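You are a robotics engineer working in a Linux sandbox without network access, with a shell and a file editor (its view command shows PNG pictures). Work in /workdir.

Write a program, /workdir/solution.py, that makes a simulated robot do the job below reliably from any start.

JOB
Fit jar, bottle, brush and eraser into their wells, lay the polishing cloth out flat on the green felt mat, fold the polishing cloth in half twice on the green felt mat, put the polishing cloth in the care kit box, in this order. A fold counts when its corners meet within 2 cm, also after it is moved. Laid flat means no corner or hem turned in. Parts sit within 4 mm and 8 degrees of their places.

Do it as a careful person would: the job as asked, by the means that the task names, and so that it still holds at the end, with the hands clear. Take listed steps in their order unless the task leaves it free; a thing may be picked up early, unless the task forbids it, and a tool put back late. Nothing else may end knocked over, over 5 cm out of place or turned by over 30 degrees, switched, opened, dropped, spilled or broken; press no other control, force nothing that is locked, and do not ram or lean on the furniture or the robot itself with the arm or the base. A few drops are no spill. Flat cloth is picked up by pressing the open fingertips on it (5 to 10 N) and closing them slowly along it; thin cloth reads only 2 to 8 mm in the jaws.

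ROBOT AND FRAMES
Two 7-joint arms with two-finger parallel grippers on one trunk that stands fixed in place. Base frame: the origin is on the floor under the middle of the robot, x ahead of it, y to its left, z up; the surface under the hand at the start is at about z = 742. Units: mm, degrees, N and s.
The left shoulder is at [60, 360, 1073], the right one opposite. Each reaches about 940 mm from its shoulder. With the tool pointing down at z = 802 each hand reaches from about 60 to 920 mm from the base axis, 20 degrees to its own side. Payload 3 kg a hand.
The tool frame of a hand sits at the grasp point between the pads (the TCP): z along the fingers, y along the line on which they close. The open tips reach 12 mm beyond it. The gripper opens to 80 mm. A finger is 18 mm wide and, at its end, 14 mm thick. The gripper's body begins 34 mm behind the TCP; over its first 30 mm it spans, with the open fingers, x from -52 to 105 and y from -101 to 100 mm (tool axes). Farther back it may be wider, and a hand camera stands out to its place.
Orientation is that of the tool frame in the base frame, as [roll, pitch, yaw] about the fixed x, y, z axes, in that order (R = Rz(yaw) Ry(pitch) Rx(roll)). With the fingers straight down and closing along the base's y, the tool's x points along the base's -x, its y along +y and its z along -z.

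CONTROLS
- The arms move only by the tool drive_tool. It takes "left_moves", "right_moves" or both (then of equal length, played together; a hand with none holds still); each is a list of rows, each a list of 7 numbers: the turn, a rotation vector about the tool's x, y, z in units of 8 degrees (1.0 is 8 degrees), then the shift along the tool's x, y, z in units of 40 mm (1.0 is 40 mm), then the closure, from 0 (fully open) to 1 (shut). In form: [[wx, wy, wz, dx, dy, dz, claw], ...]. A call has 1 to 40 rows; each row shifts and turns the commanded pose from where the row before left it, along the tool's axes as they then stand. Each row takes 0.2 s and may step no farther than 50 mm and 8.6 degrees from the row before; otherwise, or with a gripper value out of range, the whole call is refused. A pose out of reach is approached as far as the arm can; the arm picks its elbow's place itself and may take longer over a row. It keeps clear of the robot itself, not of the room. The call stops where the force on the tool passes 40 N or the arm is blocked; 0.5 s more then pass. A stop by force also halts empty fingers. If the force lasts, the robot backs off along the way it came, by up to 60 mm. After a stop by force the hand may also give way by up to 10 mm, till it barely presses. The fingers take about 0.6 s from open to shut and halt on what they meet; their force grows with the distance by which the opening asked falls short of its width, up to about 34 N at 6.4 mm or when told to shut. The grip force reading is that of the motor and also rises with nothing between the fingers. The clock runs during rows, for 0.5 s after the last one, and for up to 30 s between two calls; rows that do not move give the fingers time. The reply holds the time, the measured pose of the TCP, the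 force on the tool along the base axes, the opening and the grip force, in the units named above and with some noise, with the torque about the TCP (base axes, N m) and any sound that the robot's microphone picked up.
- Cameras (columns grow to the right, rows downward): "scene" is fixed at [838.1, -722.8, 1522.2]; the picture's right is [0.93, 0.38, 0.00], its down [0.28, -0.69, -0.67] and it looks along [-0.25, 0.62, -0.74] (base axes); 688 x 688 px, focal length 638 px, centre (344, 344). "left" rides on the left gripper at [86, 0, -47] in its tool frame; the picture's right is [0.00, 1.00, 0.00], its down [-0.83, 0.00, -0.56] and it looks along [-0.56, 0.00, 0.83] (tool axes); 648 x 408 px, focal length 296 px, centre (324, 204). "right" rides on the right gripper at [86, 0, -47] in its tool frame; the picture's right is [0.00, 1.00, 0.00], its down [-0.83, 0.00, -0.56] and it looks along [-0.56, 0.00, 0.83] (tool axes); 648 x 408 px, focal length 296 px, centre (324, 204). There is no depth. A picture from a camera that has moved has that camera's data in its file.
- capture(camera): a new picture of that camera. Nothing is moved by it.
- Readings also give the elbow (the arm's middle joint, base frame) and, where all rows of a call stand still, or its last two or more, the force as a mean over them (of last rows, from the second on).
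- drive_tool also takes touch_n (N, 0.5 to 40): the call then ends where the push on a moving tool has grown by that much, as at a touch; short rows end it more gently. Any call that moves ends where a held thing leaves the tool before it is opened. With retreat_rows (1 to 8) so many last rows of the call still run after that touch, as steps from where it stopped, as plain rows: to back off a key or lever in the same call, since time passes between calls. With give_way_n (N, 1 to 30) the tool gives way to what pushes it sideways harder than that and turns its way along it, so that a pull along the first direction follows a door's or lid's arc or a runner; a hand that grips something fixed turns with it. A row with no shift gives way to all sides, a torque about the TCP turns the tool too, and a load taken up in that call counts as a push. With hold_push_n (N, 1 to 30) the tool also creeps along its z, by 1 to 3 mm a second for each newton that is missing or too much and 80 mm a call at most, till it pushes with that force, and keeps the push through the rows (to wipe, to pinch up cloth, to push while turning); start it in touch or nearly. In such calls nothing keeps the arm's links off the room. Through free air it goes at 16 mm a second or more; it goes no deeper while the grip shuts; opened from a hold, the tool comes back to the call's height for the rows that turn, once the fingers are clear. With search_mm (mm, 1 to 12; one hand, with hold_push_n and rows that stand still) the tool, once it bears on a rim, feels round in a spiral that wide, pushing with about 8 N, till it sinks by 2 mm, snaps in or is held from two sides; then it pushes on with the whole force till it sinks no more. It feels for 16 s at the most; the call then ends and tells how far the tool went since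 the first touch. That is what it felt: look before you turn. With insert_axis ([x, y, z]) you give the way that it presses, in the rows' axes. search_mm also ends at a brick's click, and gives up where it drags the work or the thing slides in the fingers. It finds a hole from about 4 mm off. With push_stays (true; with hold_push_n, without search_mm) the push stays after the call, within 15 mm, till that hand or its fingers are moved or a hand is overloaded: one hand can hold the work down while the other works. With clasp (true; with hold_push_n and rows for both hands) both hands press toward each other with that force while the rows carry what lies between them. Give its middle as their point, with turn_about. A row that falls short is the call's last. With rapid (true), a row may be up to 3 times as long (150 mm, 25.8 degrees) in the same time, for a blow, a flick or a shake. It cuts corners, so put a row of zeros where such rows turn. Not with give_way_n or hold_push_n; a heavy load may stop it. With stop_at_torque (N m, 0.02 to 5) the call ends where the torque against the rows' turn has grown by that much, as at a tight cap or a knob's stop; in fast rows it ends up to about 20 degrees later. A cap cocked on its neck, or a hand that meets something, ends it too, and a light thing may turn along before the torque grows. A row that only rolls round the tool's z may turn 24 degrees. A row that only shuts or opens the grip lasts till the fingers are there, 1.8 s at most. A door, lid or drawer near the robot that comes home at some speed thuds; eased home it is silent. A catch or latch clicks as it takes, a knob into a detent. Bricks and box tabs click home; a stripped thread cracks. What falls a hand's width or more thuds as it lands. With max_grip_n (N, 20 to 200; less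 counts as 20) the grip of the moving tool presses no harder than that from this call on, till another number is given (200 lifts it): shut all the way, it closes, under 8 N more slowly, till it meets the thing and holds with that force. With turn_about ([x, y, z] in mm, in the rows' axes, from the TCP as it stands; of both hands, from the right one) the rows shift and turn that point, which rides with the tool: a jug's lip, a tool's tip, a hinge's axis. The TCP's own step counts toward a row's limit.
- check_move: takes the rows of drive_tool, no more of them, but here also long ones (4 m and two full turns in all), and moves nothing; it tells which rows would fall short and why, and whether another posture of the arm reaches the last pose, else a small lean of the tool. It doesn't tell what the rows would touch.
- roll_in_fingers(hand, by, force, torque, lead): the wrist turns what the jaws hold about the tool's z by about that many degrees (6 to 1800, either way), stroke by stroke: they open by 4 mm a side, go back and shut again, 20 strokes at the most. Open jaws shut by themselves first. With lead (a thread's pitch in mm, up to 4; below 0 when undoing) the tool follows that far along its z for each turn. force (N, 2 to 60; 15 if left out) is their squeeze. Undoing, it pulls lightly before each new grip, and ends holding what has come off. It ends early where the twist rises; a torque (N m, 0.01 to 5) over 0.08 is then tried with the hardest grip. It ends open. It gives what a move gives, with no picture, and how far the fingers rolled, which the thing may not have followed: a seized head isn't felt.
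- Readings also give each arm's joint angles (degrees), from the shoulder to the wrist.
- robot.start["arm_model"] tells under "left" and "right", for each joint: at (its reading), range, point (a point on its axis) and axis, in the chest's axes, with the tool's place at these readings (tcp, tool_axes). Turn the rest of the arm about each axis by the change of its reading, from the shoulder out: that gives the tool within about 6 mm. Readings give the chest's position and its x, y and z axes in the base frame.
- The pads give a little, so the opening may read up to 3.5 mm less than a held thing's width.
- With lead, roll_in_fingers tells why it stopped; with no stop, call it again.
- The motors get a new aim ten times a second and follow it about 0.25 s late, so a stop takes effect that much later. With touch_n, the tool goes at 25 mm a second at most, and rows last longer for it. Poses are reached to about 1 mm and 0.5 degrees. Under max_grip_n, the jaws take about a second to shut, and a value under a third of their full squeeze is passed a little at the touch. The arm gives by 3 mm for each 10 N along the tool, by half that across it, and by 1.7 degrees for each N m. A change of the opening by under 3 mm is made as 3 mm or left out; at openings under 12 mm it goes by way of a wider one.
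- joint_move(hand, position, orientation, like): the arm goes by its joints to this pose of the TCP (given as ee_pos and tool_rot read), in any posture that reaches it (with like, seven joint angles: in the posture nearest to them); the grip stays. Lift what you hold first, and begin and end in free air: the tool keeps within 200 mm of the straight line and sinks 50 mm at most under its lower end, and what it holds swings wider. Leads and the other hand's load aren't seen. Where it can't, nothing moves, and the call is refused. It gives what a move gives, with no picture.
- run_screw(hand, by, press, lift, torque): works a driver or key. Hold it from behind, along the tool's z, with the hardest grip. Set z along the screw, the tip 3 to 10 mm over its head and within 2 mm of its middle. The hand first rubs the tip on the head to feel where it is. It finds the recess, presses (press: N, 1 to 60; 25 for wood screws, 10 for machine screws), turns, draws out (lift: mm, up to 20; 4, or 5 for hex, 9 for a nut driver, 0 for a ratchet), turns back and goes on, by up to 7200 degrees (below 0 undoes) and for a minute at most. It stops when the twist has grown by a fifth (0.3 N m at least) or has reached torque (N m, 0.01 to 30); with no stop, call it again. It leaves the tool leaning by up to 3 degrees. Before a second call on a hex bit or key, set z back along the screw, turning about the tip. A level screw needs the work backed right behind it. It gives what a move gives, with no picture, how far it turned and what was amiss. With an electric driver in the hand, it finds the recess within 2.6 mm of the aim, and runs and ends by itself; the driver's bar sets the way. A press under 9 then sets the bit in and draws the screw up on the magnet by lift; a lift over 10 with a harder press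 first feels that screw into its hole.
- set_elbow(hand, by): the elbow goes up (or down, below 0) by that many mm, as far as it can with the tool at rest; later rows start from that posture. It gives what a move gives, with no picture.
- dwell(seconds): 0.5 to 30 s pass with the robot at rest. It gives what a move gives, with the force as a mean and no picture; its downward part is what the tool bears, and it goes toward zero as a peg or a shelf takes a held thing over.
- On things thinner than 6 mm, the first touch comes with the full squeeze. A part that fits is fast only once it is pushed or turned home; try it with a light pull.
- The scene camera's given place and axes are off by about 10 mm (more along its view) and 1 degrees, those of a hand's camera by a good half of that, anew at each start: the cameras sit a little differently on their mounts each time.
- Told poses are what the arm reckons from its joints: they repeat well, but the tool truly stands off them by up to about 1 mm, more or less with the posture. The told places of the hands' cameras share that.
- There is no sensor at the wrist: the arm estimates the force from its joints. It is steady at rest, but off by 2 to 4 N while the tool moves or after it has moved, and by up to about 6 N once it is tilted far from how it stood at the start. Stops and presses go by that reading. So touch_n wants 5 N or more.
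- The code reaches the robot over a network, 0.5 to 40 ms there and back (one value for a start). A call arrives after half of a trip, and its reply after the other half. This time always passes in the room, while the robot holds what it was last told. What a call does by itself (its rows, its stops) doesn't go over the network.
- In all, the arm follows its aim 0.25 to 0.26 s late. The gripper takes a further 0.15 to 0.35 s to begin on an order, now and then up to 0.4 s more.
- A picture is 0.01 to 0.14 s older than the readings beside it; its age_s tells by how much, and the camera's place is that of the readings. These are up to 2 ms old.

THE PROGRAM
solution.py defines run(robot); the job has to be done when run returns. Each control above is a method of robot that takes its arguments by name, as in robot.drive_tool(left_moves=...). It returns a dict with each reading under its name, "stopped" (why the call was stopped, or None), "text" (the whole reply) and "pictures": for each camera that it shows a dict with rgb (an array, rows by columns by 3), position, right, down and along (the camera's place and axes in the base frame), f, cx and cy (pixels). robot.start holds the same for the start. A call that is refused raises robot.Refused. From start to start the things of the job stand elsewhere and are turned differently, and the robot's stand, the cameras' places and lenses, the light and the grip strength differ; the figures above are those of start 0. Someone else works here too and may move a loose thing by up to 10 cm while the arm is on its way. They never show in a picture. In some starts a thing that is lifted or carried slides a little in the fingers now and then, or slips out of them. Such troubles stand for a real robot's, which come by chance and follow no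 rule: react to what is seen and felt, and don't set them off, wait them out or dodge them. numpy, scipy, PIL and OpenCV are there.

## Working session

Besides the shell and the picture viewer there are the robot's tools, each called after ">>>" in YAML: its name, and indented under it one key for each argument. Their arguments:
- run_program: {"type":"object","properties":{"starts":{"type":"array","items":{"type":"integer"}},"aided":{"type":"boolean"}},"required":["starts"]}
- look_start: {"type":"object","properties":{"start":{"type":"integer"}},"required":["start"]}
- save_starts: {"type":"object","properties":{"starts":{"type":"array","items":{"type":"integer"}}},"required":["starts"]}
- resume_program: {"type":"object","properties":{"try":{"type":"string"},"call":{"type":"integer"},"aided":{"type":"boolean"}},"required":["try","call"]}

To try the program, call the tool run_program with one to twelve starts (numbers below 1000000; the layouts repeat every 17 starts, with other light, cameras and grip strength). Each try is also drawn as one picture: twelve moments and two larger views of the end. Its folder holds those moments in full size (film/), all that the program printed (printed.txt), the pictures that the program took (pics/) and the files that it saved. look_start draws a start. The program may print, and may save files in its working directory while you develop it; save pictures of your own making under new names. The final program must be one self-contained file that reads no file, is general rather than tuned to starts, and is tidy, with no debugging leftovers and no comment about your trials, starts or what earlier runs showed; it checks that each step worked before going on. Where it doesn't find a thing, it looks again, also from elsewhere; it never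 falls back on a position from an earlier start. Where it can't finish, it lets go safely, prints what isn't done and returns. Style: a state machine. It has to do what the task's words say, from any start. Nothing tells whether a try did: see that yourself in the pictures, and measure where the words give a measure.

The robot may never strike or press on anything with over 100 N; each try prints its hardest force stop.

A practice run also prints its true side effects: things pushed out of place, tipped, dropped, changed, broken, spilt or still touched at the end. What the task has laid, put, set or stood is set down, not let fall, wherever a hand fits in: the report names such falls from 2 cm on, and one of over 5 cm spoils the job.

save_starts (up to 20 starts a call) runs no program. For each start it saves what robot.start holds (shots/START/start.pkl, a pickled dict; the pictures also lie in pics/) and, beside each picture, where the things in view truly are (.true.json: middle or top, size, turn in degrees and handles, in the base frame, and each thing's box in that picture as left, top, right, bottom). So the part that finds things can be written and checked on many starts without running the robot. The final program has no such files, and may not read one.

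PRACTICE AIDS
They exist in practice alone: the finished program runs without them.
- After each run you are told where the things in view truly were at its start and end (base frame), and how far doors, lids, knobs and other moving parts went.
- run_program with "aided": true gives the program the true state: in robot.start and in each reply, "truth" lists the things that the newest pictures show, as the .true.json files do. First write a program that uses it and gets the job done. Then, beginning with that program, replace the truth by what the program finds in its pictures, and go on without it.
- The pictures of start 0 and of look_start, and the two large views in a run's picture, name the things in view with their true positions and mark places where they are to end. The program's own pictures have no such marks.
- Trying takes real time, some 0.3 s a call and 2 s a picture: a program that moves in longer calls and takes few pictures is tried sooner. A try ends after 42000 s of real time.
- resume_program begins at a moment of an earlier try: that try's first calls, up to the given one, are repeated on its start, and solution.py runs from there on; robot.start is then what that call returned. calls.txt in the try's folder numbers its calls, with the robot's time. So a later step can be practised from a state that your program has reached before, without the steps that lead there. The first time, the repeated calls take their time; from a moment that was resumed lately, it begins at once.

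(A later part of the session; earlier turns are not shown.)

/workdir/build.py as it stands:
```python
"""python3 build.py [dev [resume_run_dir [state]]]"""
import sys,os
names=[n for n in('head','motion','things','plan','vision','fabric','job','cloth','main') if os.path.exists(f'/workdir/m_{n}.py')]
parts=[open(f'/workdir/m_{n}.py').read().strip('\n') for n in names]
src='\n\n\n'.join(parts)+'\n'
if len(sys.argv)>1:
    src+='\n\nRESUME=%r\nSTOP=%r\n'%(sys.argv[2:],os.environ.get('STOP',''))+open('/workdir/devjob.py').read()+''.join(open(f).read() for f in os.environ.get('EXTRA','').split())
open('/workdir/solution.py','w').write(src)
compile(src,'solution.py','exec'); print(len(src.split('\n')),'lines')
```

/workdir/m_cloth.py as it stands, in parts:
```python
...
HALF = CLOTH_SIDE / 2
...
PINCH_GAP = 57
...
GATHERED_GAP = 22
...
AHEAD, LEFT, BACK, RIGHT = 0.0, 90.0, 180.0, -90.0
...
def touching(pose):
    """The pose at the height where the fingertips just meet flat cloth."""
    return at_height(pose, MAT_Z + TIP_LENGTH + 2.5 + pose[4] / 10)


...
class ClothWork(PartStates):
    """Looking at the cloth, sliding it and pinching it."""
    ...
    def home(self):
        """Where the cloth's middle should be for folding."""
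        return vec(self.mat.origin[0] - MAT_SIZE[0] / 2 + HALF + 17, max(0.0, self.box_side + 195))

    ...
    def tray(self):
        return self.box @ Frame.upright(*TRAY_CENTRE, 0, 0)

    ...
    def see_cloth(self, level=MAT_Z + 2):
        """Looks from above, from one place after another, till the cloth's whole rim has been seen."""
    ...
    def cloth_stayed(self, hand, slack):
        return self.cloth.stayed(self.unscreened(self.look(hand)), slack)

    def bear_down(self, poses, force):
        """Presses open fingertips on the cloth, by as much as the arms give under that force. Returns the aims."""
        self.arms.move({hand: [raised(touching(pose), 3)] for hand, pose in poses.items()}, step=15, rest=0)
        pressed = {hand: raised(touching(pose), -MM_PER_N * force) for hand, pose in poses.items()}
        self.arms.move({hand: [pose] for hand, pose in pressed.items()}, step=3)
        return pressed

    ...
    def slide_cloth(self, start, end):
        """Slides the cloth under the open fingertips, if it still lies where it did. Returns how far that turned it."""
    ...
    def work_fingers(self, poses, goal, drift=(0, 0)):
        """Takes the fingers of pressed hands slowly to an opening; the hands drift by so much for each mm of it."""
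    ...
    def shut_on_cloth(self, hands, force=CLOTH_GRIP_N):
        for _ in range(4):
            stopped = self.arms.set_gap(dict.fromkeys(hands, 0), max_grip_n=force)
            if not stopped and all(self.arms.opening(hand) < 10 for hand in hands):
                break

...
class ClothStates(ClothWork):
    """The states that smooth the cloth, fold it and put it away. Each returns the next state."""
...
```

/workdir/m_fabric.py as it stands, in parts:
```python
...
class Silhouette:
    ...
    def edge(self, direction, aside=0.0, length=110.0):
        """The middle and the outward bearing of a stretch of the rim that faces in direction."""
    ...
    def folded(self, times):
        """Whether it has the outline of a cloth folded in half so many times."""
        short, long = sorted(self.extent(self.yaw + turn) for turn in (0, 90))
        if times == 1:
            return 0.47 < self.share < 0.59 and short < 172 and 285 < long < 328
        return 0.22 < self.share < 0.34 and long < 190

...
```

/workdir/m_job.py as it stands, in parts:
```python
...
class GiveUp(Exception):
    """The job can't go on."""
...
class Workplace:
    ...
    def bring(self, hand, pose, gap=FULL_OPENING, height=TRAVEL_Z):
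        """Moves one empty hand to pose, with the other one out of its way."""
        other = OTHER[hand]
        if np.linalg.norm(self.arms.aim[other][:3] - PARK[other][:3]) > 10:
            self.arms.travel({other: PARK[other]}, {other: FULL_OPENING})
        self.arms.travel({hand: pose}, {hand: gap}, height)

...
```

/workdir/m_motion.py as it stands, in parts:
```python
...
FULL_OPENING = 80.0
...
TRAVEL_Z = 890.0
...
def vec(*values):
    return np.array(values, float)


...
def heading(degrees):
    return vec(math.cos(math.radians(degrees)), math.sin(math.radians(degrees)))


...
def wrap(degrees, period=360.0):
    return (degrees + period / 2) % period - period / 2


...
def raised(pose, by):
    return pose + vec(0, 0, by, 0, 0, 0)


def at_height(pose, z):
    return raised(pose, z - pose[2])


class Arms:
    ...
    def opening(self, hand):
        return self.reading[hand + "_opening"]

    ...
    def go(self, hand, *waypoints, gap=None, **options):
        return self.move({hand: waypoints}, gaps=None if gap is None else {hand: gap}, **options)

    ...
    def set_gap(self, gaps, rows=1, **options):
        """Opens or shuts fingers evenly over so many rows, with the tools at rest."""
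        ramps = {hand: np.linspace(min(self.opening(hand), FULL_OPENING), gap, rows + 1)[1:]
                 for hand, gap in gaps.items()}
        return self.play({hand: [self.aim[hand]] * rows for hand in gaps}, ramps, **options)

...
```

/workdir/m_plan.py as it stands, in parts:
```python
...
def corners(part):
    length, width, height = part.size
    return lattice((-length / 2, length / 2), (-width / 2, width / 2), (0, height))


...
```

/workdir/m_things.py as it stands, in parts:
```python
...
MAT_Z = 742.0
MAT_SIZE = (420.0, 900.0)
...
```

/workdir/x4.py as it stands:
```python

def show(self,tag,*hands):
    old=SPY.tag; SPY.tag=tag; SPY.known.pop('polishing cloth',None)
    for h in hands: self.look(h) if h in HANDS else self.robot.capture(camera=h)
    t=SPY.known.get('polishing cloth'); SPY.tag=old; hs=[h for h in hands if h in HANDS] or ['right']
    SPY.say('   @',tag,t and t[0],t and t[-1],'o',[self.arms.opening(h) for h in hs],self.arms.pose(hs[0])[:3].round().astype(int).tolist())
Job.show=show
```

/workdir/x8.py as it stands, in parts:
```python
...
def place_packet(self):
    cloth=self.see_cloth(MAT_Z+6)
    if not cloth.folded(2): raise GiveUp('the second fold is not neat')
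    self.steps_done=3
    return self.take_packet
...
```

```bash
cd /workdir && cat m_things.py m_plan.py && sed -n 140,357p m_job.py
```

```text
# ---------------------------------------------------------------------------
# The things of the job
# ---------------------------------------------------------------------------

MAT_Z = 742.0
MAT_SIZE = (420.0, 900.0)
BOX_SIZE = (286.0, 206.0)
BOX_INSIDE = (282.0, 200.4)
BOX_TOP = 768.0
INSERT_TOP = 764.0
WELL_FLOOR = 750.0
TRAY_FLOOR = 746.0
TRAY_CENTRE = (-39.0, 0.0)
TRAY_SIZE = (200.0, 198.0)
WELL_PLAY = 1.2
UPRIGHT = 5.0


class Frame:
    """Place and orientation of a rigid thing."""

    def __init__(self, origin, axes):
        self.origin, self.axes = np.array(origin, float), axes

    @staticmethod
    def upright(x, y, z, yaw):
        return Frame((x, y, z), turned(yaw))

    @staticmethod
    def of_tool(pose):
        return Frame(pose[:3], tool_axes(pose))

    def __call__(self, points):
        return np.asarray(points, float) @ self.axes.T + self.origin

    def __matmul__(self, other):
        return Frame(self(other.origin), self.axes @ other.axes)

    def inverse(self):
        return Frame(-self.origin @ self.axes, self.axes.T)

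    def nudged(self, change):
        """Shifted along (mm) and turned about (degrees) its own axes."""
        return self @ Frame(change[:3], Rotation.from_rotvec(change[3:6], degrees=True).as_matrix())

    def as_pose(self, near_yaw):
        return pose_from(self.origin, self.axes, near_yaw)

    @property
    def yaw(self):
        return bearing(self.axes[:, 0])

    @property
    def tilt(self):
        return math.degrees(math.acos(np.clip(self.axes[2, 2], -1, 1)))


@dataclass(frozen=True)
class Part:
    """A part's own frame has its origin in the middle of its foot, x along its length."""
    name: str
    size: tuple
    round: bool
    well: tuple
    grip_height: float
    grip_turn: float
    grip_shifts: tuple
    pitches: tuple

    @property
    def middle(self):
        return vec(0, 0, self.size[2] / 2)

    def span(self, grip):
        """The part's width between the fingers; grip is the tool's frame in the part's."""
        return np.abs(grip.axes[:, 1]) @ self.size

    def seat(self, box):
        return box @ Frame.upright(*self.well, WELL_FLOOR - MAT_Z, 90)


JAR = Part("jar", (50, 50, 43), True, (102, 66), 35, 0, (0,), (0, 10, 20))
BOTTLE = Part("bottle", (34, 34, 92), True, (102, 8), 62, 0, (0,), (0, 10, 20))
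BRUSH = Part("brush", (72, 28, 36), False, (118, -58), 33, 0, (-12, -18), (0, 10, 20))
ERASER = Part("eraser", (50, 18, 32), False, (80, -58), 35, 90, (0,), (28, -30))
PARTS = (JAR, BOTTLE, BRUSH, ERASER)
# ---------------------------------------------------------------------------
# Room for the hand
# ---------------------------------------------------------------------------


def lattice(xs, ys, zs):
    return np.stack(np.meshgrid(xs, ys, zs), -1).reshape(-1, 3).astype(float)


HAND_BODY = np.vstack([lattice((-22, 0, 22), np.linspace(-101, 101, 17), (-34, -55, -80)),
                       lattice((-52, -37), np.linspace(-20, 20, 4), (-34, -70)),
                       lattice(np.linspace(40, 105, 6), np.linspace(-22, 22, 5), (-34,)),
                       lattice((-50, 0, 50), (-50, 0, 50), (-110, -160, -210))])


def finger_points(gap):
    half = np.vstack([lattice((-9, 0, 9), (gap / 2, gap / 2 + 14), (TIP_LENGTH, 0)),
                      lattice((-11, 11), (gap / 2 + 20,), (-14,)), lattice((-13, 13), (gap / 2 + 32,), (-30,))])
    return np.vstack([half, half * (1, -1, 1)])


@dataclass
class Obstacle:
    """An upright prism with a rounded rectangle for its footprint."""
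    place: Frame
    half: tuple
    radius: float
    top: float

    @staticmethod
    def of_part(part, place):
        if part.round and place.tilt < UPRIGHT:
            return Obstacle(place, (0, 0), part.size[0] / 2, place.origin[2] + part.size[2])
        halves = place.axes * part.size / 2
        longest = halves[:, np.argmax(np.linalg.norm(halves[:2], axis=0))]
        middle = Frame.upright(*place(part.middle), bearing(longest))
        extent = np.abs(middle.axes.T @ halves).sum(axis=1)
        return Obstacle(middle, extent[:2], 0, middle.origin[2] + extent[2])

    def beside(self, points):
        local = np.abs(self.place.inverse()(points)[..., :2]) - self.half
        return np.linalg.norm(np.maximum(local, 0), axis=-1) - self.radius

    def distance(self, points):
        return np.maximum(self.beside(points), points[..., 2] - self.top)


def box_obstacles(box):
    length, width = BOX_SIZE
    walls = [((side * length / 2, 0), (0, width / 2)) for side in (-1, 1)]
    walls += [((0, side * width / 2), (length / 2, 0)) for side in (-1, 1)]
    return [Obstacle(box @ Frame.upright(*middle, 0, 0), half, 3, BOX_TOP) for middle, half in walls] + [
        Obstacle(box @ Frame.upright(101, 0, 0, 0), (40, width / 2), 0, INSERT_TOP),
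        Obstacle(box, (length / 2, width / 2), 0, TRAY_FLOOR)]


def clearance(points, obstacles):
    return min(obstacle.distance(points).min() for obstacle in obstacles)


def hand_clearance(pose, gap, obstacles):
    points = Frame.of_tool(pose)(np.vstack([HAND_BODY, finger_points(gap)]))
    return min(clearance(points, obstacles), points[:, 2].min() - MAT_Z)


def open_gap(part, grip):
    return min(FULL_OPENING, part.span(grip) + 22)


def corners(part):
    length, width, height = part.size
    return lattice((-length / 2, length / 2), (-width / 2, width / 2), (0, height))


def standing_grips(part, place):
    """Ways to hold a standing part: each the part's place and the tool's frame on it."""
    for turn, shift, pitch in product(range(0, 360, 15 if part.round else 180), part.grip_shifts, part.pitches):
        grip = Frame.of_tool(vec(shift, 0, part.grip_height, part.grip_turn, pitch, 0))
        yield place @ Frame.upright(0, 0, 0, turn), grip


def fallen_grips(part, place, goal):
    """Holds across a level width of a fallen part, with the fingers slanting down both where it lies and at goal."""
    for spin, turn in product((0, 180), (0,) if part.round else (0, 90)):
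        side = place @ Frame.upright(0, 0, 0, spin)
        if abs((side.axes @ turned(turn))[2, 1]) > 0.5:
            continue
        for shift, drop, pitch in product((-8, 0, 8), (2, 10, 22) + (40, 55) * (part is BOTTLE), range(-175, 180, 10)):
            grip = Frame.of_tool(vec(*heading(turn) * shift, part.size[2] - drop, turn, pitch, 0))
            at_goal = min((goal.axes @ turned(other_spin) @ grip.axes)[2, 2] for other_spin in (0, 180))
            if (side @ grip).axes[2, 2] < -0.6 and at_goal < -0.4 and grip.inverse()(corners(part))[:, 2].min() > -31:
                yield side, grip


def laid_down(part, place):
    """The part on its side over an upright place, with its top toward the robot."""
    return Frame(place.origin + (part.size[2] / 2, 0, 0), turned(wrap(place.yaw, 90), 90) @ turned(90 * (not part.round)))


def reachable_pose(hand, tool):
    """The tool frame as a pose whose yaw lies in the middle of the hand's range."""
    return tool.as_pose(bearing(tool.origin - SHOULDERS[hand]) + sum(YAW_RANGE[hand]) / 2)


def ease(hand, pose, gap, obstacles, room):
    """How comfortable a pose is; below zero where it can't be taken."""
    return min(reach_margin(hand, pose) / 30, (hand_clearance(pose, gap, obstacles) - room) / (2 * room), 1.0)


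def best_release(hand, part, grip, goal, obstacles, from_yaw, may_lean=False):
    """The easiest pose that stands a part, held by grip, on goal; it may lean where it rights itself."""
    lean = 0.5 * math.degrees(math.atan2(min(part.size[:2]), part.size[2]))
    choices = []
    for turn, tilt in product(range(0, 360, 15 if part.round else 180), (0, lean, -lean) if may_lean else (0,)):
        place = (goal @ Frame.upright(0, 0, 0, turn)).nudged(vec(0, 0, 0, *tilt * grip.axes[:, 1]))
        place.origin[2] += goal.origin[2] - place(corners(part))[:, 2].min()
        pose = reachable_pose(hand, place @ grip)
        comfort = ease(hand, pose, part.span(grip) + 6, obstacles, 1.5)
        choices.append((comfort - abs(pose[3] - from_yaw) / 2000 - abs(tilt) / 100, pose))
    return max(choices, key=lambda choice: choice[0])


def best_transfer(hand, part, place, goal, obstacles):
    """The grasp pose and the grip that make both taking and setting down easiest, or None."""
    fallen = place.tilt > UPRIGHT
    choices = []
    for side, grip in fallen_grips(part, place, goal) if fallen else standing_grips(part, place):
        grasp = reachable_pose(hand, side @ grip)
        taking = ease(hand, grasp, open_gap(part, grip), obstacles, 1.5 if fallen else 4.0)
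        if taking > 0:
            outward = bearing(grasp[:2] - SHOULDERS[hand][:2])
            shallow = np.linalg.norm(grip.origin - part.middle) / 40 * fallen
            awkward = abs(grasp[4]) / 200 + max(0.0, -grasp[4]) / 60 + abs(grasp[3] - outward) / 2000
            choices.append((taking - shallow - awkward, grasp, side, grip))
    best = None
    for taking, grasp, side, grip in sorted(choices, key=lambda choice: -choice[0])[:40]:
        setting, _ = best_release(hand, part, grip, goal, obstacles, grasp[3], fallen)
        if setting > -0.1 and (best is None or taking + setting > best[0]):
            best = (taking + setting, grasp, side, grip)
    return best and best[1:]


STEEP = (-20, -10, 0, 10, 20)
SLANTING = (15, 5, -5, -20)


def look_pose(hand, target, height, yaw, pitches=STEEP):
    """A pose at that height from which the hand's camera sees target above the fingers."""
    for pitch in pitches:
        axes = tool_axes(vec(0, 0, 0, yaw, pitch, 0))
        lens, ray = axes @ (86, 0, -47), axes @ (-0.44, 0, 0.9)
        position = vec(*target, MAT_Z) - ray * (MAT_Z - height - lens[2]) / ray[2] - lens
        pose = vec(*position, yaw, pitch, 0)
        if reach_margin(hand, pose) > 8:
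            break
    return pose


def low_route(hand, start, end, cargo, obstacles, headroom=15.0):
    """Poses from over start to over end that keep a load (points in the tool frame) as low as things allow."""
    body = np.vstack([HAND_BODY, finger_points(50), cargo])
    middle = (start + end) / 2
    best = None
    for detour in [(0, 0), *product((-180, -120, -60), (-120, 0, 120))]:
        via = middle + vec(*detour, 0, 0, 0, 0)
        legs = [np.linspace(a, b, 2 + int(np.linalg.norm((b - a) * (1, 1, 0, 4, 4, 4)) / 22))[:-1]
                for a, b in ((start, via), (via, end))]
        poses = np.vstack([*legs, end])
        margins = [reach_margin(hand, pose) for pose in poses]
        if best and min(margins) < min(0, margins[0], margins[-1]) - 3:
            continue
        points = np.array([Frame.of_tool(pose)(body) for pose in poses])
        lifts = MAT_Z - points[..., 2].min(axis=1)
        for obstacle in obstacles:
            lifts = np.maximum(lifts, np.where(obstacle.beside(points) < 20, obstacle.top - points[..., 2], -np.inf).max(axis=1))
        apart = np.abs(np.subtract.outer(*[np.arange(len(poses))] * 2))
        poses[:, 2] = (poses[:, 2] + lifts + headroom - 22 * np.maximum(apart - 1, 0)).max(axis=1)
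        cost = np.sum(poses[:, 2] - start[2] + 10)
        if best is None or cost < best[0]:
            best = cost, poses
    return best[1]
                             dict.fromkeys(HANDS, FULL_OPENING))
            for hand in HANDS:
                views[hand].append(self.look(hand))

        look_from(left=((590, 200), 1030, 0), right=((590, -220), 1030, 0))
        look_from(left=((760, 200), 1030, 0), right=((760, -220), 1030, 0))
        for hand in HANDS:
            self.cameras[hand].balance(views[hand])
        score, self.mat = find_mat(views["left"] + views["right"])
        if score < SURE:
            return self.survey
        mat = Model(self.mat, mat_outline, (60, 60, 0, 0, 0, 5), darker_inside=True)
        fit([mat], views["left"] + views["right"], (30, 15, 8))
        score, self.box = find_box(views["right"], mat.place)
        if score < SURE:
            return self.survey
        wells, far_end = self.box((90, 0, 0))[:2], mat.place((-40, 290, 0))[:2]
        look_from(left=(far_end, 960, -90), right=(wells, 900, 0))
        look_from(left=(far_end, 930, -20), right=(wells, 890, 80))
        look_from(left=(far_end, 960, 50), right=(wells, 900, 155))
        everything = views["left"] + views["right"]
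        fit([mat], everything, (30, 20, 12, 6), self.cameras.values())
        box = Model(find_box(views["right"], mat.place)[1], box_outline(()), (15, 15, 0, 0, 0, 5), darker_inside=True)
        fit([mat, box], everything, (6, 4, 2, 1, 1), self.cameras.values())
        if min(mat.support, box.support) < 0.75:
            return self.survey
        self.mat, self.box = mat.place, box.place
        for part in PARTS:
            self.spot_part(part, views["left"][:3] + views["right"][:2], self.mat(part_area()))
        return self.choose_part

    def choose_part(self):
        if self.part is None:
            return self.study_cloth
        if self.hints:
            return self.inspect_part
        return self.take_part if len(self.places) == len(PARTS) else self.search_part

    def search_part(self):
        """Looks from one place after another for a part whose place is not known."""
        part = next(part for part in PARTS if part not in self.places)
        area, best = self.mat(part_area()), (0.4, None)
        for offset, turn in (((-60, -80), 0), ((-60, 160), 0), ((-40, -300), 0), ((80, -80), 70), ((80, 160), 70),
                             ((-200, 0), 0), ((40, -300), 90), ((-60, 330), 0)):
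            view = self.look_at(self.mat((*offset, 0)), 1020, turn)
            if self.spot_part(part, [view], area):
                return self.choose_part
            best = max(best, find_any_way(part, [view], self.spots(part, area[::3])), key=lambda found: found[0])
            if best[0] > 0.8:
                break
        if best[1] is None:
            raise GiveUp(f"the {part.name} was not found")
        self.hints[part] = best[1](part.middle)
        return self.inspect_part

    def inspect_part(self):
        """Looks from three sides at the place where a part should be, and finds how it stands or lies."""
        part, hint = self.hints.popitem()
        views = [self.look_at(hint, 910, turn, SLANTING) for turn in (-50, 20, 100)]
        if np.linalg.norm(hint - self.box.origin) < 220:
            self.check_box(views[1].behind(hint + lattice(*[(-30, 30)] * 3)))
        if part is not self.part or not self.check_seat(part, views):
            merit, place = find_any_way(part, [self.unscreened(view) for view in views], self.spots(part, around(hint, 130, 6)))
            if merit > SURE:
                self.places[part] = place
        return self.choose_part

    def free_places(self, part, near):
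        """Places on the mat or in the tray where a part can be stood, the roomiest and nearest first."""
        spots = self.mat(lattice(np.arange(-130, 0, 25), np.arange(-130, 150, 25), (0,)))
        spots = spots[spots[:, 1] < 40]
        room = np.min([obstacle.beside(spots) for obstacle in self.obstacles(but=part)], axis=0)
        spots = np.vstack([spots, self.box((*TRAY_CENTRE, TRAY_FLOOR - MAT_Z))])
        order = np.argsort(-np.minimum([*room, 95], 110) + np.linalg.norm(spots - near, axis=1) / 20)
        return [Frame.upright(*spots[k], self.mat.yaw + yaw) for k in order[:3] for yaw in (90 * (part is ERASER), 45, 135)]

    def plan_transfer(self, part):
        """The hand, grasp and goal for a part: its well, else a free place to stand it on, else one to lay it on."""
        place, obstacles, seat = self.places[part], self.obstacles(but=part), part.seat(self.box)
        fallen, free = place.tilt > UPRIGHT, self.free_places(part, place.origin)
        options = [("right", seat)] * (not fallen) + list(product(HANDS[::-1], free))
        if fallen:
            as_it_lies = [Frame(spot.origin - place.axes @ part.middle * (1, 1, 0), place.axes) for spot in free[::3]]
            options += product(HANDS[::-1], [laid_down(part, spot) for spot in free] + as_it_lies)
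        for hand, goal in options:
            transfer = best_transfer(hand, part, place, goal, obstacles)
            if transfer:
                grasp, side, grip = transfer
                return Hold(hand, part, grip, goal, goal is seat, fallen), grasp, side
        raise GiveUp(f"no hand can take the {part.name}")

    def take_part(self):
        part, arms = self.part, self.arms
        hold, grasp, side = self.plan_transfer(part)
        hand = hold.hand
        self.bring(hand, at_height(grasp, TRAVEL_Z), open_gap(part, hold.grip))
        views = [self.look(hand)]
        if not self.still_there(part, views[0]):
            return self.choose_part
        arms.go(hand, at_height(grasp, max(grasp[2] + 35, Obstacle.of_part(part, side).top + 20)), step=30)
        views.append(self.look(hand))
        model = fit_part(part, views, side, *((vec(2, 2, 2), 1) if hold.may_lean else ((5, 5, 0), 5 * UP)))
        self.doubt(part)
        if model.support < 0.55:
            return self.choose_part
        grasp = (model.place @ hold.grip).as_pose(grasp[3])
        arms.go(hand, raised(grasp, 25), step=25, rest=0)
        if arms.go(hand, grasp, step=5, touch_n=10):
            return self.choose_part
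        arms.home_in(hand, grasp, tolerance=0.8, tries=3)
        arms.set_gap({hand: 0}, max_grip_n=PART_GRIP_N)
        miss = model.place.inverse()(arms.pose(hand)[:3]) - hold.grip.origin
        closing = hold.grip.axes[:, 1]
        hold.grip = Frame(hold.grip.origin + miss - closing * (miss @ closing), hold.grip.axes)
        self.hold = hold
        if not self.holding():
            return self.let_go
        if part.round:
            hold.first_look = self.in_hand(self.look(hand), hold.grip.inverse(), [(0, 0)], 2)
        return self.carry_part

    def still_there(self, part, view):
        """Checks the loose parts in a close picture; False if the part to take or a neighbour has been moved."""
        for other, place in list(self.places.items()):
            if other in self.seated or (other != part and not view.lookup(view.clear, view.project(place(corners(other)))).all()):
                continue
            model = Model(place, part_outline(other), (3, 3, 0, 0, 0, 0))
            fit([model], [view], (4, 2))
            if model.support < 0.6 and part_probes(other).agreement([view], place.origin[None], place.axes)[0] < 0.3:
                self.doubt(other)
        return not self.hints

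    def holding(self):
        return -6 < self.arms.opening(self.hold.hand) - self.hold.part.span(self.hold.grip) < 4

    def in_hand(self, view, start, slides, slack):
        """The held part's frame in the tool's: the best fit from start on, with each of some slides (ahead, up)."""
        closing = self.hold.grip.axes[:, 1]
        freedom = (*(0.4 + slack * (1 - np.abs(closing))), *(slack * np.abs(closing)))
        models = [Model(view.tool @ start.nudged(vec(*(ahead * np.cross(closing, UP) + up * UP), 0, 0, 0)),
                        part_outline(self.hold.part), freedom) for ahead, up in slides]
        for model in models:
            fit([model], [view], (4, 2, 1))
        best = max(enumerate(models), key=lambda pair: pair[1].support - 0.01 * pair[0])[1]
        return view.tool.inverse() @ best.place

    def slid_grip(self, view):
        """The grip as it is now, judged by how the part has shifted in the picture since it was taken."""
        hold = self.hold
        now = self.in_hand(view, hold.first_look, [(0, 0), (0, -6), (7, -4), (-7, -4), (0, -12)], 5)
        return hold.grip @ hold.first_look @ now.inverse()

    def carry_part(self):
        hold, arms = self.hold, self.arms
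        start, obstacles = arms.aim[hold.hand], self.obstacles()
        _, hold.release = best_release(hold.hand, hold.part, hold.grip, hold.goal, obstacles, start[3], hold.may_lean)
        hover = raised(hold.release, 15 + (INSERT_TOP - WELL_FLOOR) * hold.into_well)
        cargo = hold.grip.inverse()(np.vstack([band.vertices[::5] for band in LOOKS[hold.part]]))
        arms.go(hold.hand, *low_route(hold.hand, start, hover, cargo, obstacles), hover, step=35)
        if not self.holding():
            return self.let_go
        return self.insert_part if hold.into_well else self.stand_part

    def insert_part(self):
        """Lowers the part into its well; where it meets the rim, it comes again a little to one side."""
        hold, arms = self.hold, self.arms
        hand, view = hold.hand, self.look(hold.hand)
        self.check_box(view.behind((view.tool @ hold.grip.inverse())(corners(hold.part))))
        seat = hold.part.seat(self.box)
        if np.linalg.norm(seat.origin - hold.goal.origin) > 5:
            hold.goal = seat
            return self.carry_part
        seat = seat @ hold.goal.inverse() @ Frame.of_tool(hold.release) @ hold.grip.inverse()
        grip = self.slid_grip(view) if hold.part.round else hold.grip
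        slide = (hold.grip @ grip.inverse())(hold.part.middle) - hold.part.middle
        sunk_grip = Frame(hold.grip.origin - slide[2] * UP, hold.grip.axes)
        if hold.misses >= 6 or np.linalg.norm(slide) > 11:
            hold.grip, hold.goal, hold.into_well = sunk_grip, self.free_places(hold.part, seat.origin)[0], False
            return self.carry_part
        if (np.linalg.norm(slide[:2]) < 2) != (hold.misses == 1):
            grip = sunk_grip
        offset = heading(135 * hold.misses) * min(0.4 * hold.misses + 0.5, 2.2) * (hold.misses > hold.part.round)
        release = (seat @ grip).as_pose(hold.release[3]) + vec(*offset, 0, 0, 0, 0)
        depth = INSERT_TOP - WELL_FLOOR
        arms.go(hand, raised(release, depth + 5), step=8)
        arms.home_in(hand, raised(release, depth + 5), grip.inverse().origin)
        entry = arms.aim[hand]
        if not arms.go(hand, raised(entry, -10), step=2.5, rest=0, touch_n=6):
            arms.go(hand, raised(entry, -depth - 9), step=3, rest=0, touch_n=7)
        if not self.holding() or arms.pose(hand)[2] < release[2] + depth / 2:
            return self.let_go
        hold.misses += 1
        arms.go(hand, raised(release, depth + 8), step=8)
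        return self.insert_part if self.holding() else self.let_go

    def stand_part(self):
        hold = self.hold
        self.arms.go(hold.hand, raised(hold.release, -6), step=3, rest=0, touch_n=6)
        return self.let_go

    def let_go(self):
        """Opens the fingers, lifts them clear, and sees whether the part sits in its well."""
        hold, arms, self.hold = self.hold, self.arms, None
        hand, part = hold.hand, hold.part
        pose = arms.aim[hand]
        self.hints[part] = (Frame.of_tool(pose) @ hold.grip.inverse())(part.middle)
        if arms.opening(hand) > 15:
            arms.set_gap({hand: min(FULL_OPENING, arms.opening(hand) + (8 if hold.into_well else 20))})
        arms.go(hand, at_height(pose, max(pose[2], TRAVEL_Z)), step=25)
        if hold.into_well:
            view = self.look(hand)
            self.check_box(view.behind(part.seat(self.box)(corners(part))))
            self.check_seat(part, [view])
        return self.choose_part


def part_area():
    return lattice(np.arange(-300, 240, 5), np.arange(-450, 450, 5), (0,))
```

```bash
cd /workdir && cat > x9.py <<'E'

import os
START=int((os.getcwd().split('start')[-1].split('/')[0] or 0) if 'start' in os.getcwd() else 0)
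ClothWork.home=property(lambda self: vec(self.mat.origin[0]-MAT_SIZE[0]/2+HALF+17,100))
INSET=(52,72)[START%2]; LEAN=(0,24,45)[START//2%3]
def place_strip(self):
    cloth=self.see_cloth()
    if not cloth.folded(1): return self.study_cloth
    self.steps_done=2
    goal=vec(self.home[0]-76,115)
    if np.all(np.abs(cloth.centre-goal)<(25,35)) and abs(cloth.yaw)<8: return self.fold_twice
    self.slide_cloth(vec(*cloth.centre,cloth.yaw),vec(*goal,0))
    return self.place_strip
ClothStates.place_strip=place_strip
def fold_twice(self):
    arms=self.arms; cloth=self.cloth; h='right'
    print('VARIANT',START,'inset',INSET,'lean',LEAN)
    crease,facing=cloth.edge(cloth.yaw+BACK,0,220); yaw=wrap(facing-BACK); out=heading(yaw); inward=heading(yaw+RIGHT)
    middle=(cloth.edge(yaw+LEFT)[0]+cloth.edge(yaw+RIGHT)[0])/2
    spot=middle+out*((cloth.edge(yaw)[0]-middle)@out-INSET)
    pose=vec(*spot,MAT_Z+45,yaw,0,0)
    self.bring(h,at_height(pose,TRAVEL_Z),PINCH_GAP)
    if not self.cloth_stayed(h,10): return self.place_strip
    arms.go(h,pose,step=30,rest=0)
    pressed=self.bear_down({h:pose},25)
    self.work_fingers(pressed,GATHERED_GAP); self.show('Dgath',h)
    for _ in range(3):
        if not arms.go(h,raised(touching(pose),2),step=4): break
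    self.shut_on_cloth([h]); self.show('Dlift',h)
    if not 2.95<arms.opening(h)<10:
        arms.set_gap({h:GATHERED_GAP})
        self.work_fingers(self.bear_down({h:pose},25),PINCH_GAP)
        arms.go(h,raised(pose,20),step=25)
        return self.place_strip
    def follow(rows,**k): arms.go(h,*[vec(*spot+inward*way,z,yaw,0,lean) for way,z,lean in rows],**k)
    follow(((0,800,0),(0,850,0),(-50,902,0)),step=22,rest=2); self.show('hang',h,'scene')
    follow({0:((-20,880,0),(40,830,0),(100,785,0),(130,765,0)),
            24:((-20,882,6),(40,835,16),(95,795,24),(120,777,24)),
            45:((-20,884,12),(30,850,30),(70,822,42),(100,803,45))}[LEAN],step=15,rest=0)
    self.show('over',h)
    arms.set_gap({h:24})
    arms.go(h,arms.aim[h]+vec(*inward*0.8*LEAN,35,0,0,0),step=15,rest=0)
    arms.go(h,vec(*spot+inward*60-out*30,880,yaw,0,0),gap=80); self.show('after',h)
    self.cloth.centre=cloth.centre+60*inward
    return self.place_packet
ClothStates.fold_twice=fold_twice
def place_packet(self):
    cloth=self.see_cloth(MAT_Z+6)
    if not cloth.folded(2): raise GiveUp('the second fold is not neat')
    self.steps_done=3
    return self.take_packet
ClothStates.place_packet=place_packet
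def take_packet(self):
    arms=self.arms; cloth=self.cloth; h='right'; gap=57
    corner=cloth.corners(cloth.yaw)[3]
    self.bring('left',vec(*corner+(30,35),800,cloth.yaw-135,0,0),height=860); self.show('corner','left')
    crease,facing=cloth.edge(cloth.yaw+RIGHT); yaw=facing-RIGHT; inward=heading(yaw+LEFT)
    pose=vec(*crease+inward*(46-gap/2),MAT_Z+45,yaw,0,3)
    self.bring(h,at_height(pose,TRAVEL_Z),gap)
    if not self.cloth_stayed(h,10): return self.place_packet
    arms.go(h,pose,step=30,rest=0)
    self.work_fingers(self.bear_down({h:raised(pose,0)},9),18,inward/2); self.show('Sgath',h)
    shut=raised(touching(pose),2)+vec(*inward*(gap-14)/2,0,0,0,0)
    arms.go(h,shut,step=4)
    for _ in range(3):
        if not arms.set_gap({h:0},max_grip_n=200): break
    self.show('Slift',h)
    if arms.opening(h)>2: return self.stow_packet
    arms.go(h,raised(pose,50),gap=FULL_OPENING)
    return self.place_packet
ClothStates.take_packet=take_packet
def stow_packet(self):
    arms=self.arms; h='right'; start=arms.aim[h]; yaw=self.box.yaw
    at=lambda y,z,roll: vec(*self.tray((0,y,0))[:2],z,yaw,0,roll)
    arms.go(h,start+vec(0,-15,15,0,0,5),at(150,800,15),at(100,806,20),step=16,rest=0); self.show('Swall',h)
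    arms.go(h,at(-10,806,20),step=16,rest=0); self.show('Sin',h)
    arms.go(h,at(-40,785,20),at(-50,777,20),step=10); self.show('Sdown',h)
    arms.set_gap({h:30})
    arms.go(h,arms.aim[h]+vec(0,-14,40,0,0,0),at(-30,860,0),step=15)
    self.show('Sout',h)
    return self.check_packet
ClothStates.stow_packet=stow_packet
E
EXTRA="x4.py x9.py" python3 build.py dev && python3 dry.py 095_start188 fold_twice take_packet stow_packet 2>&1 | cut -c1-120
```

```text
1909 lines
== fold_twice [600.2 101.7] 1.3827331066131592
VARIANT 9 inset 72 lean 24
1 1 l [586, 94, 1031, -14, -20, 0] o80 reach 101 body 262
2 10 l [430, 420, 1000, 0, 0, 0] o80 reach 140 body 266
3 1 r [430, -440, 999, 0, 0, 0] o80 reach 234 body 253
4 14 r [609, 102, 890, 0, 0, 0] o57 reach 76 body 161
5 4 r [609, 102, 787, 0, 0, 0] o57 reach 71 body 79
6 2 r [609, 102, 760, 0, 0, 0] o57 reach 67 body 51
7 7 r [609, 102, 743, 0, 0, 0] o57 reach 64 body 35
8 7 r [609, 102, 743, 0, 0, 0] o22 reach 64 body 35
    ('Dgath', 'right')
9 5 r [609, 102, 758, 0, 0, 0] o22 reach 65 body 39
10 1 r [609, 102, 758, 0, 0, 0] o4 reach 67 body 50
    ('Dlift', 'right')
11 11 r [609, 152, 902, 0, 0, 0] o4 reach 42 body 71
    ('hang', 'right', 'scene')
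12 17 r [610, -18, 777, 0, 0, 24] o4 reach 54 body 25
    ('over', 'right')
13 1 r [610, -18, 777, 0, 0, 24] o24 reach 161 body 25
14 3 r [610, -37, 812, 0, 0, 24] o24 reach 162 body 27
15 4 r [579, 42, 880, 0, 0, 0] o80 reach 135 body 72
    ('after', 'right')
-> <bound method place_packet of <solution.Job object at 0x7f04497bb8c0>>
== take_packet [598.3 217.4] 4.0041728019714355
16 1 l [584, 183, 1030, -10, -20, 0] o80 reach 135 body 286
17 17 l [694, 335, 860, -131, 0, 0] o80 reach 133 body 152
18 3 l [694, 335, 800, -131, 0, 0] o80 reach 133 body 92
    ('corner', 'left')
19 4 l [694, 335, 890, -131, 0, 0] o80 reach 133 body 122
20 18 l [430, 420, 1000, 0, 0, 0] o80 reach 147 body 188
21 1 r [430, -440, 999, 0, 0, 0] o80 reach 234 body 254
22 16 r [604, 157, 890, -1, 0, 3] o57 reach 51 body 166
23 4 r [604, 157, 787, -1, 0, 3] o57 reach 46 body 74
24 2 r [604, 157, 760, -1, 0, 3] o57 reach 42 body 46
25 4 r [604, 157, 752, -1, 0, 3] o57 reach 41 body 38
26 8 r [604, 176, 752, -1, 0, 3] o18 reach 27 body 38
    ('Sgath', 'right')
27 3 r [604, 178, 758, -1, 0, 3] o18 reach 27 body 42
28 1 r [604, 178, 758, -1, 0, 3] o4 reach 27 body 45
    ('Slift', 'right')
-> <bound method stow_packet of <solution.Job object at 0x7f0448a6d310>>
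== stow_packet [598.3 217.4] 4.0041728019714355
29 24 r [617, -170, 806, 0, 0, 20] o4 reach 82 body 35
    ('Swall', 'right')
30 7 r [617, -280, 805, 0, 0, 20] o4 reach 189 body 35
    ('Sin', 'right')
31 7 r [617, -320, 776, 0, 0, 20] o4 reach 210 body 19
    ('Sdown', 'right')
32 1 r [617, -320, 776, 0, 0, 20] o30 reach 217 body 19
33 8 r [617, -300, 859, 0, 0, 0] o30 reach 198 body 32
    ('Sout', 'right')
-> <bound method ClothStates.check_packet of <solution.Job object at 0x7f043ef68b90>>
```

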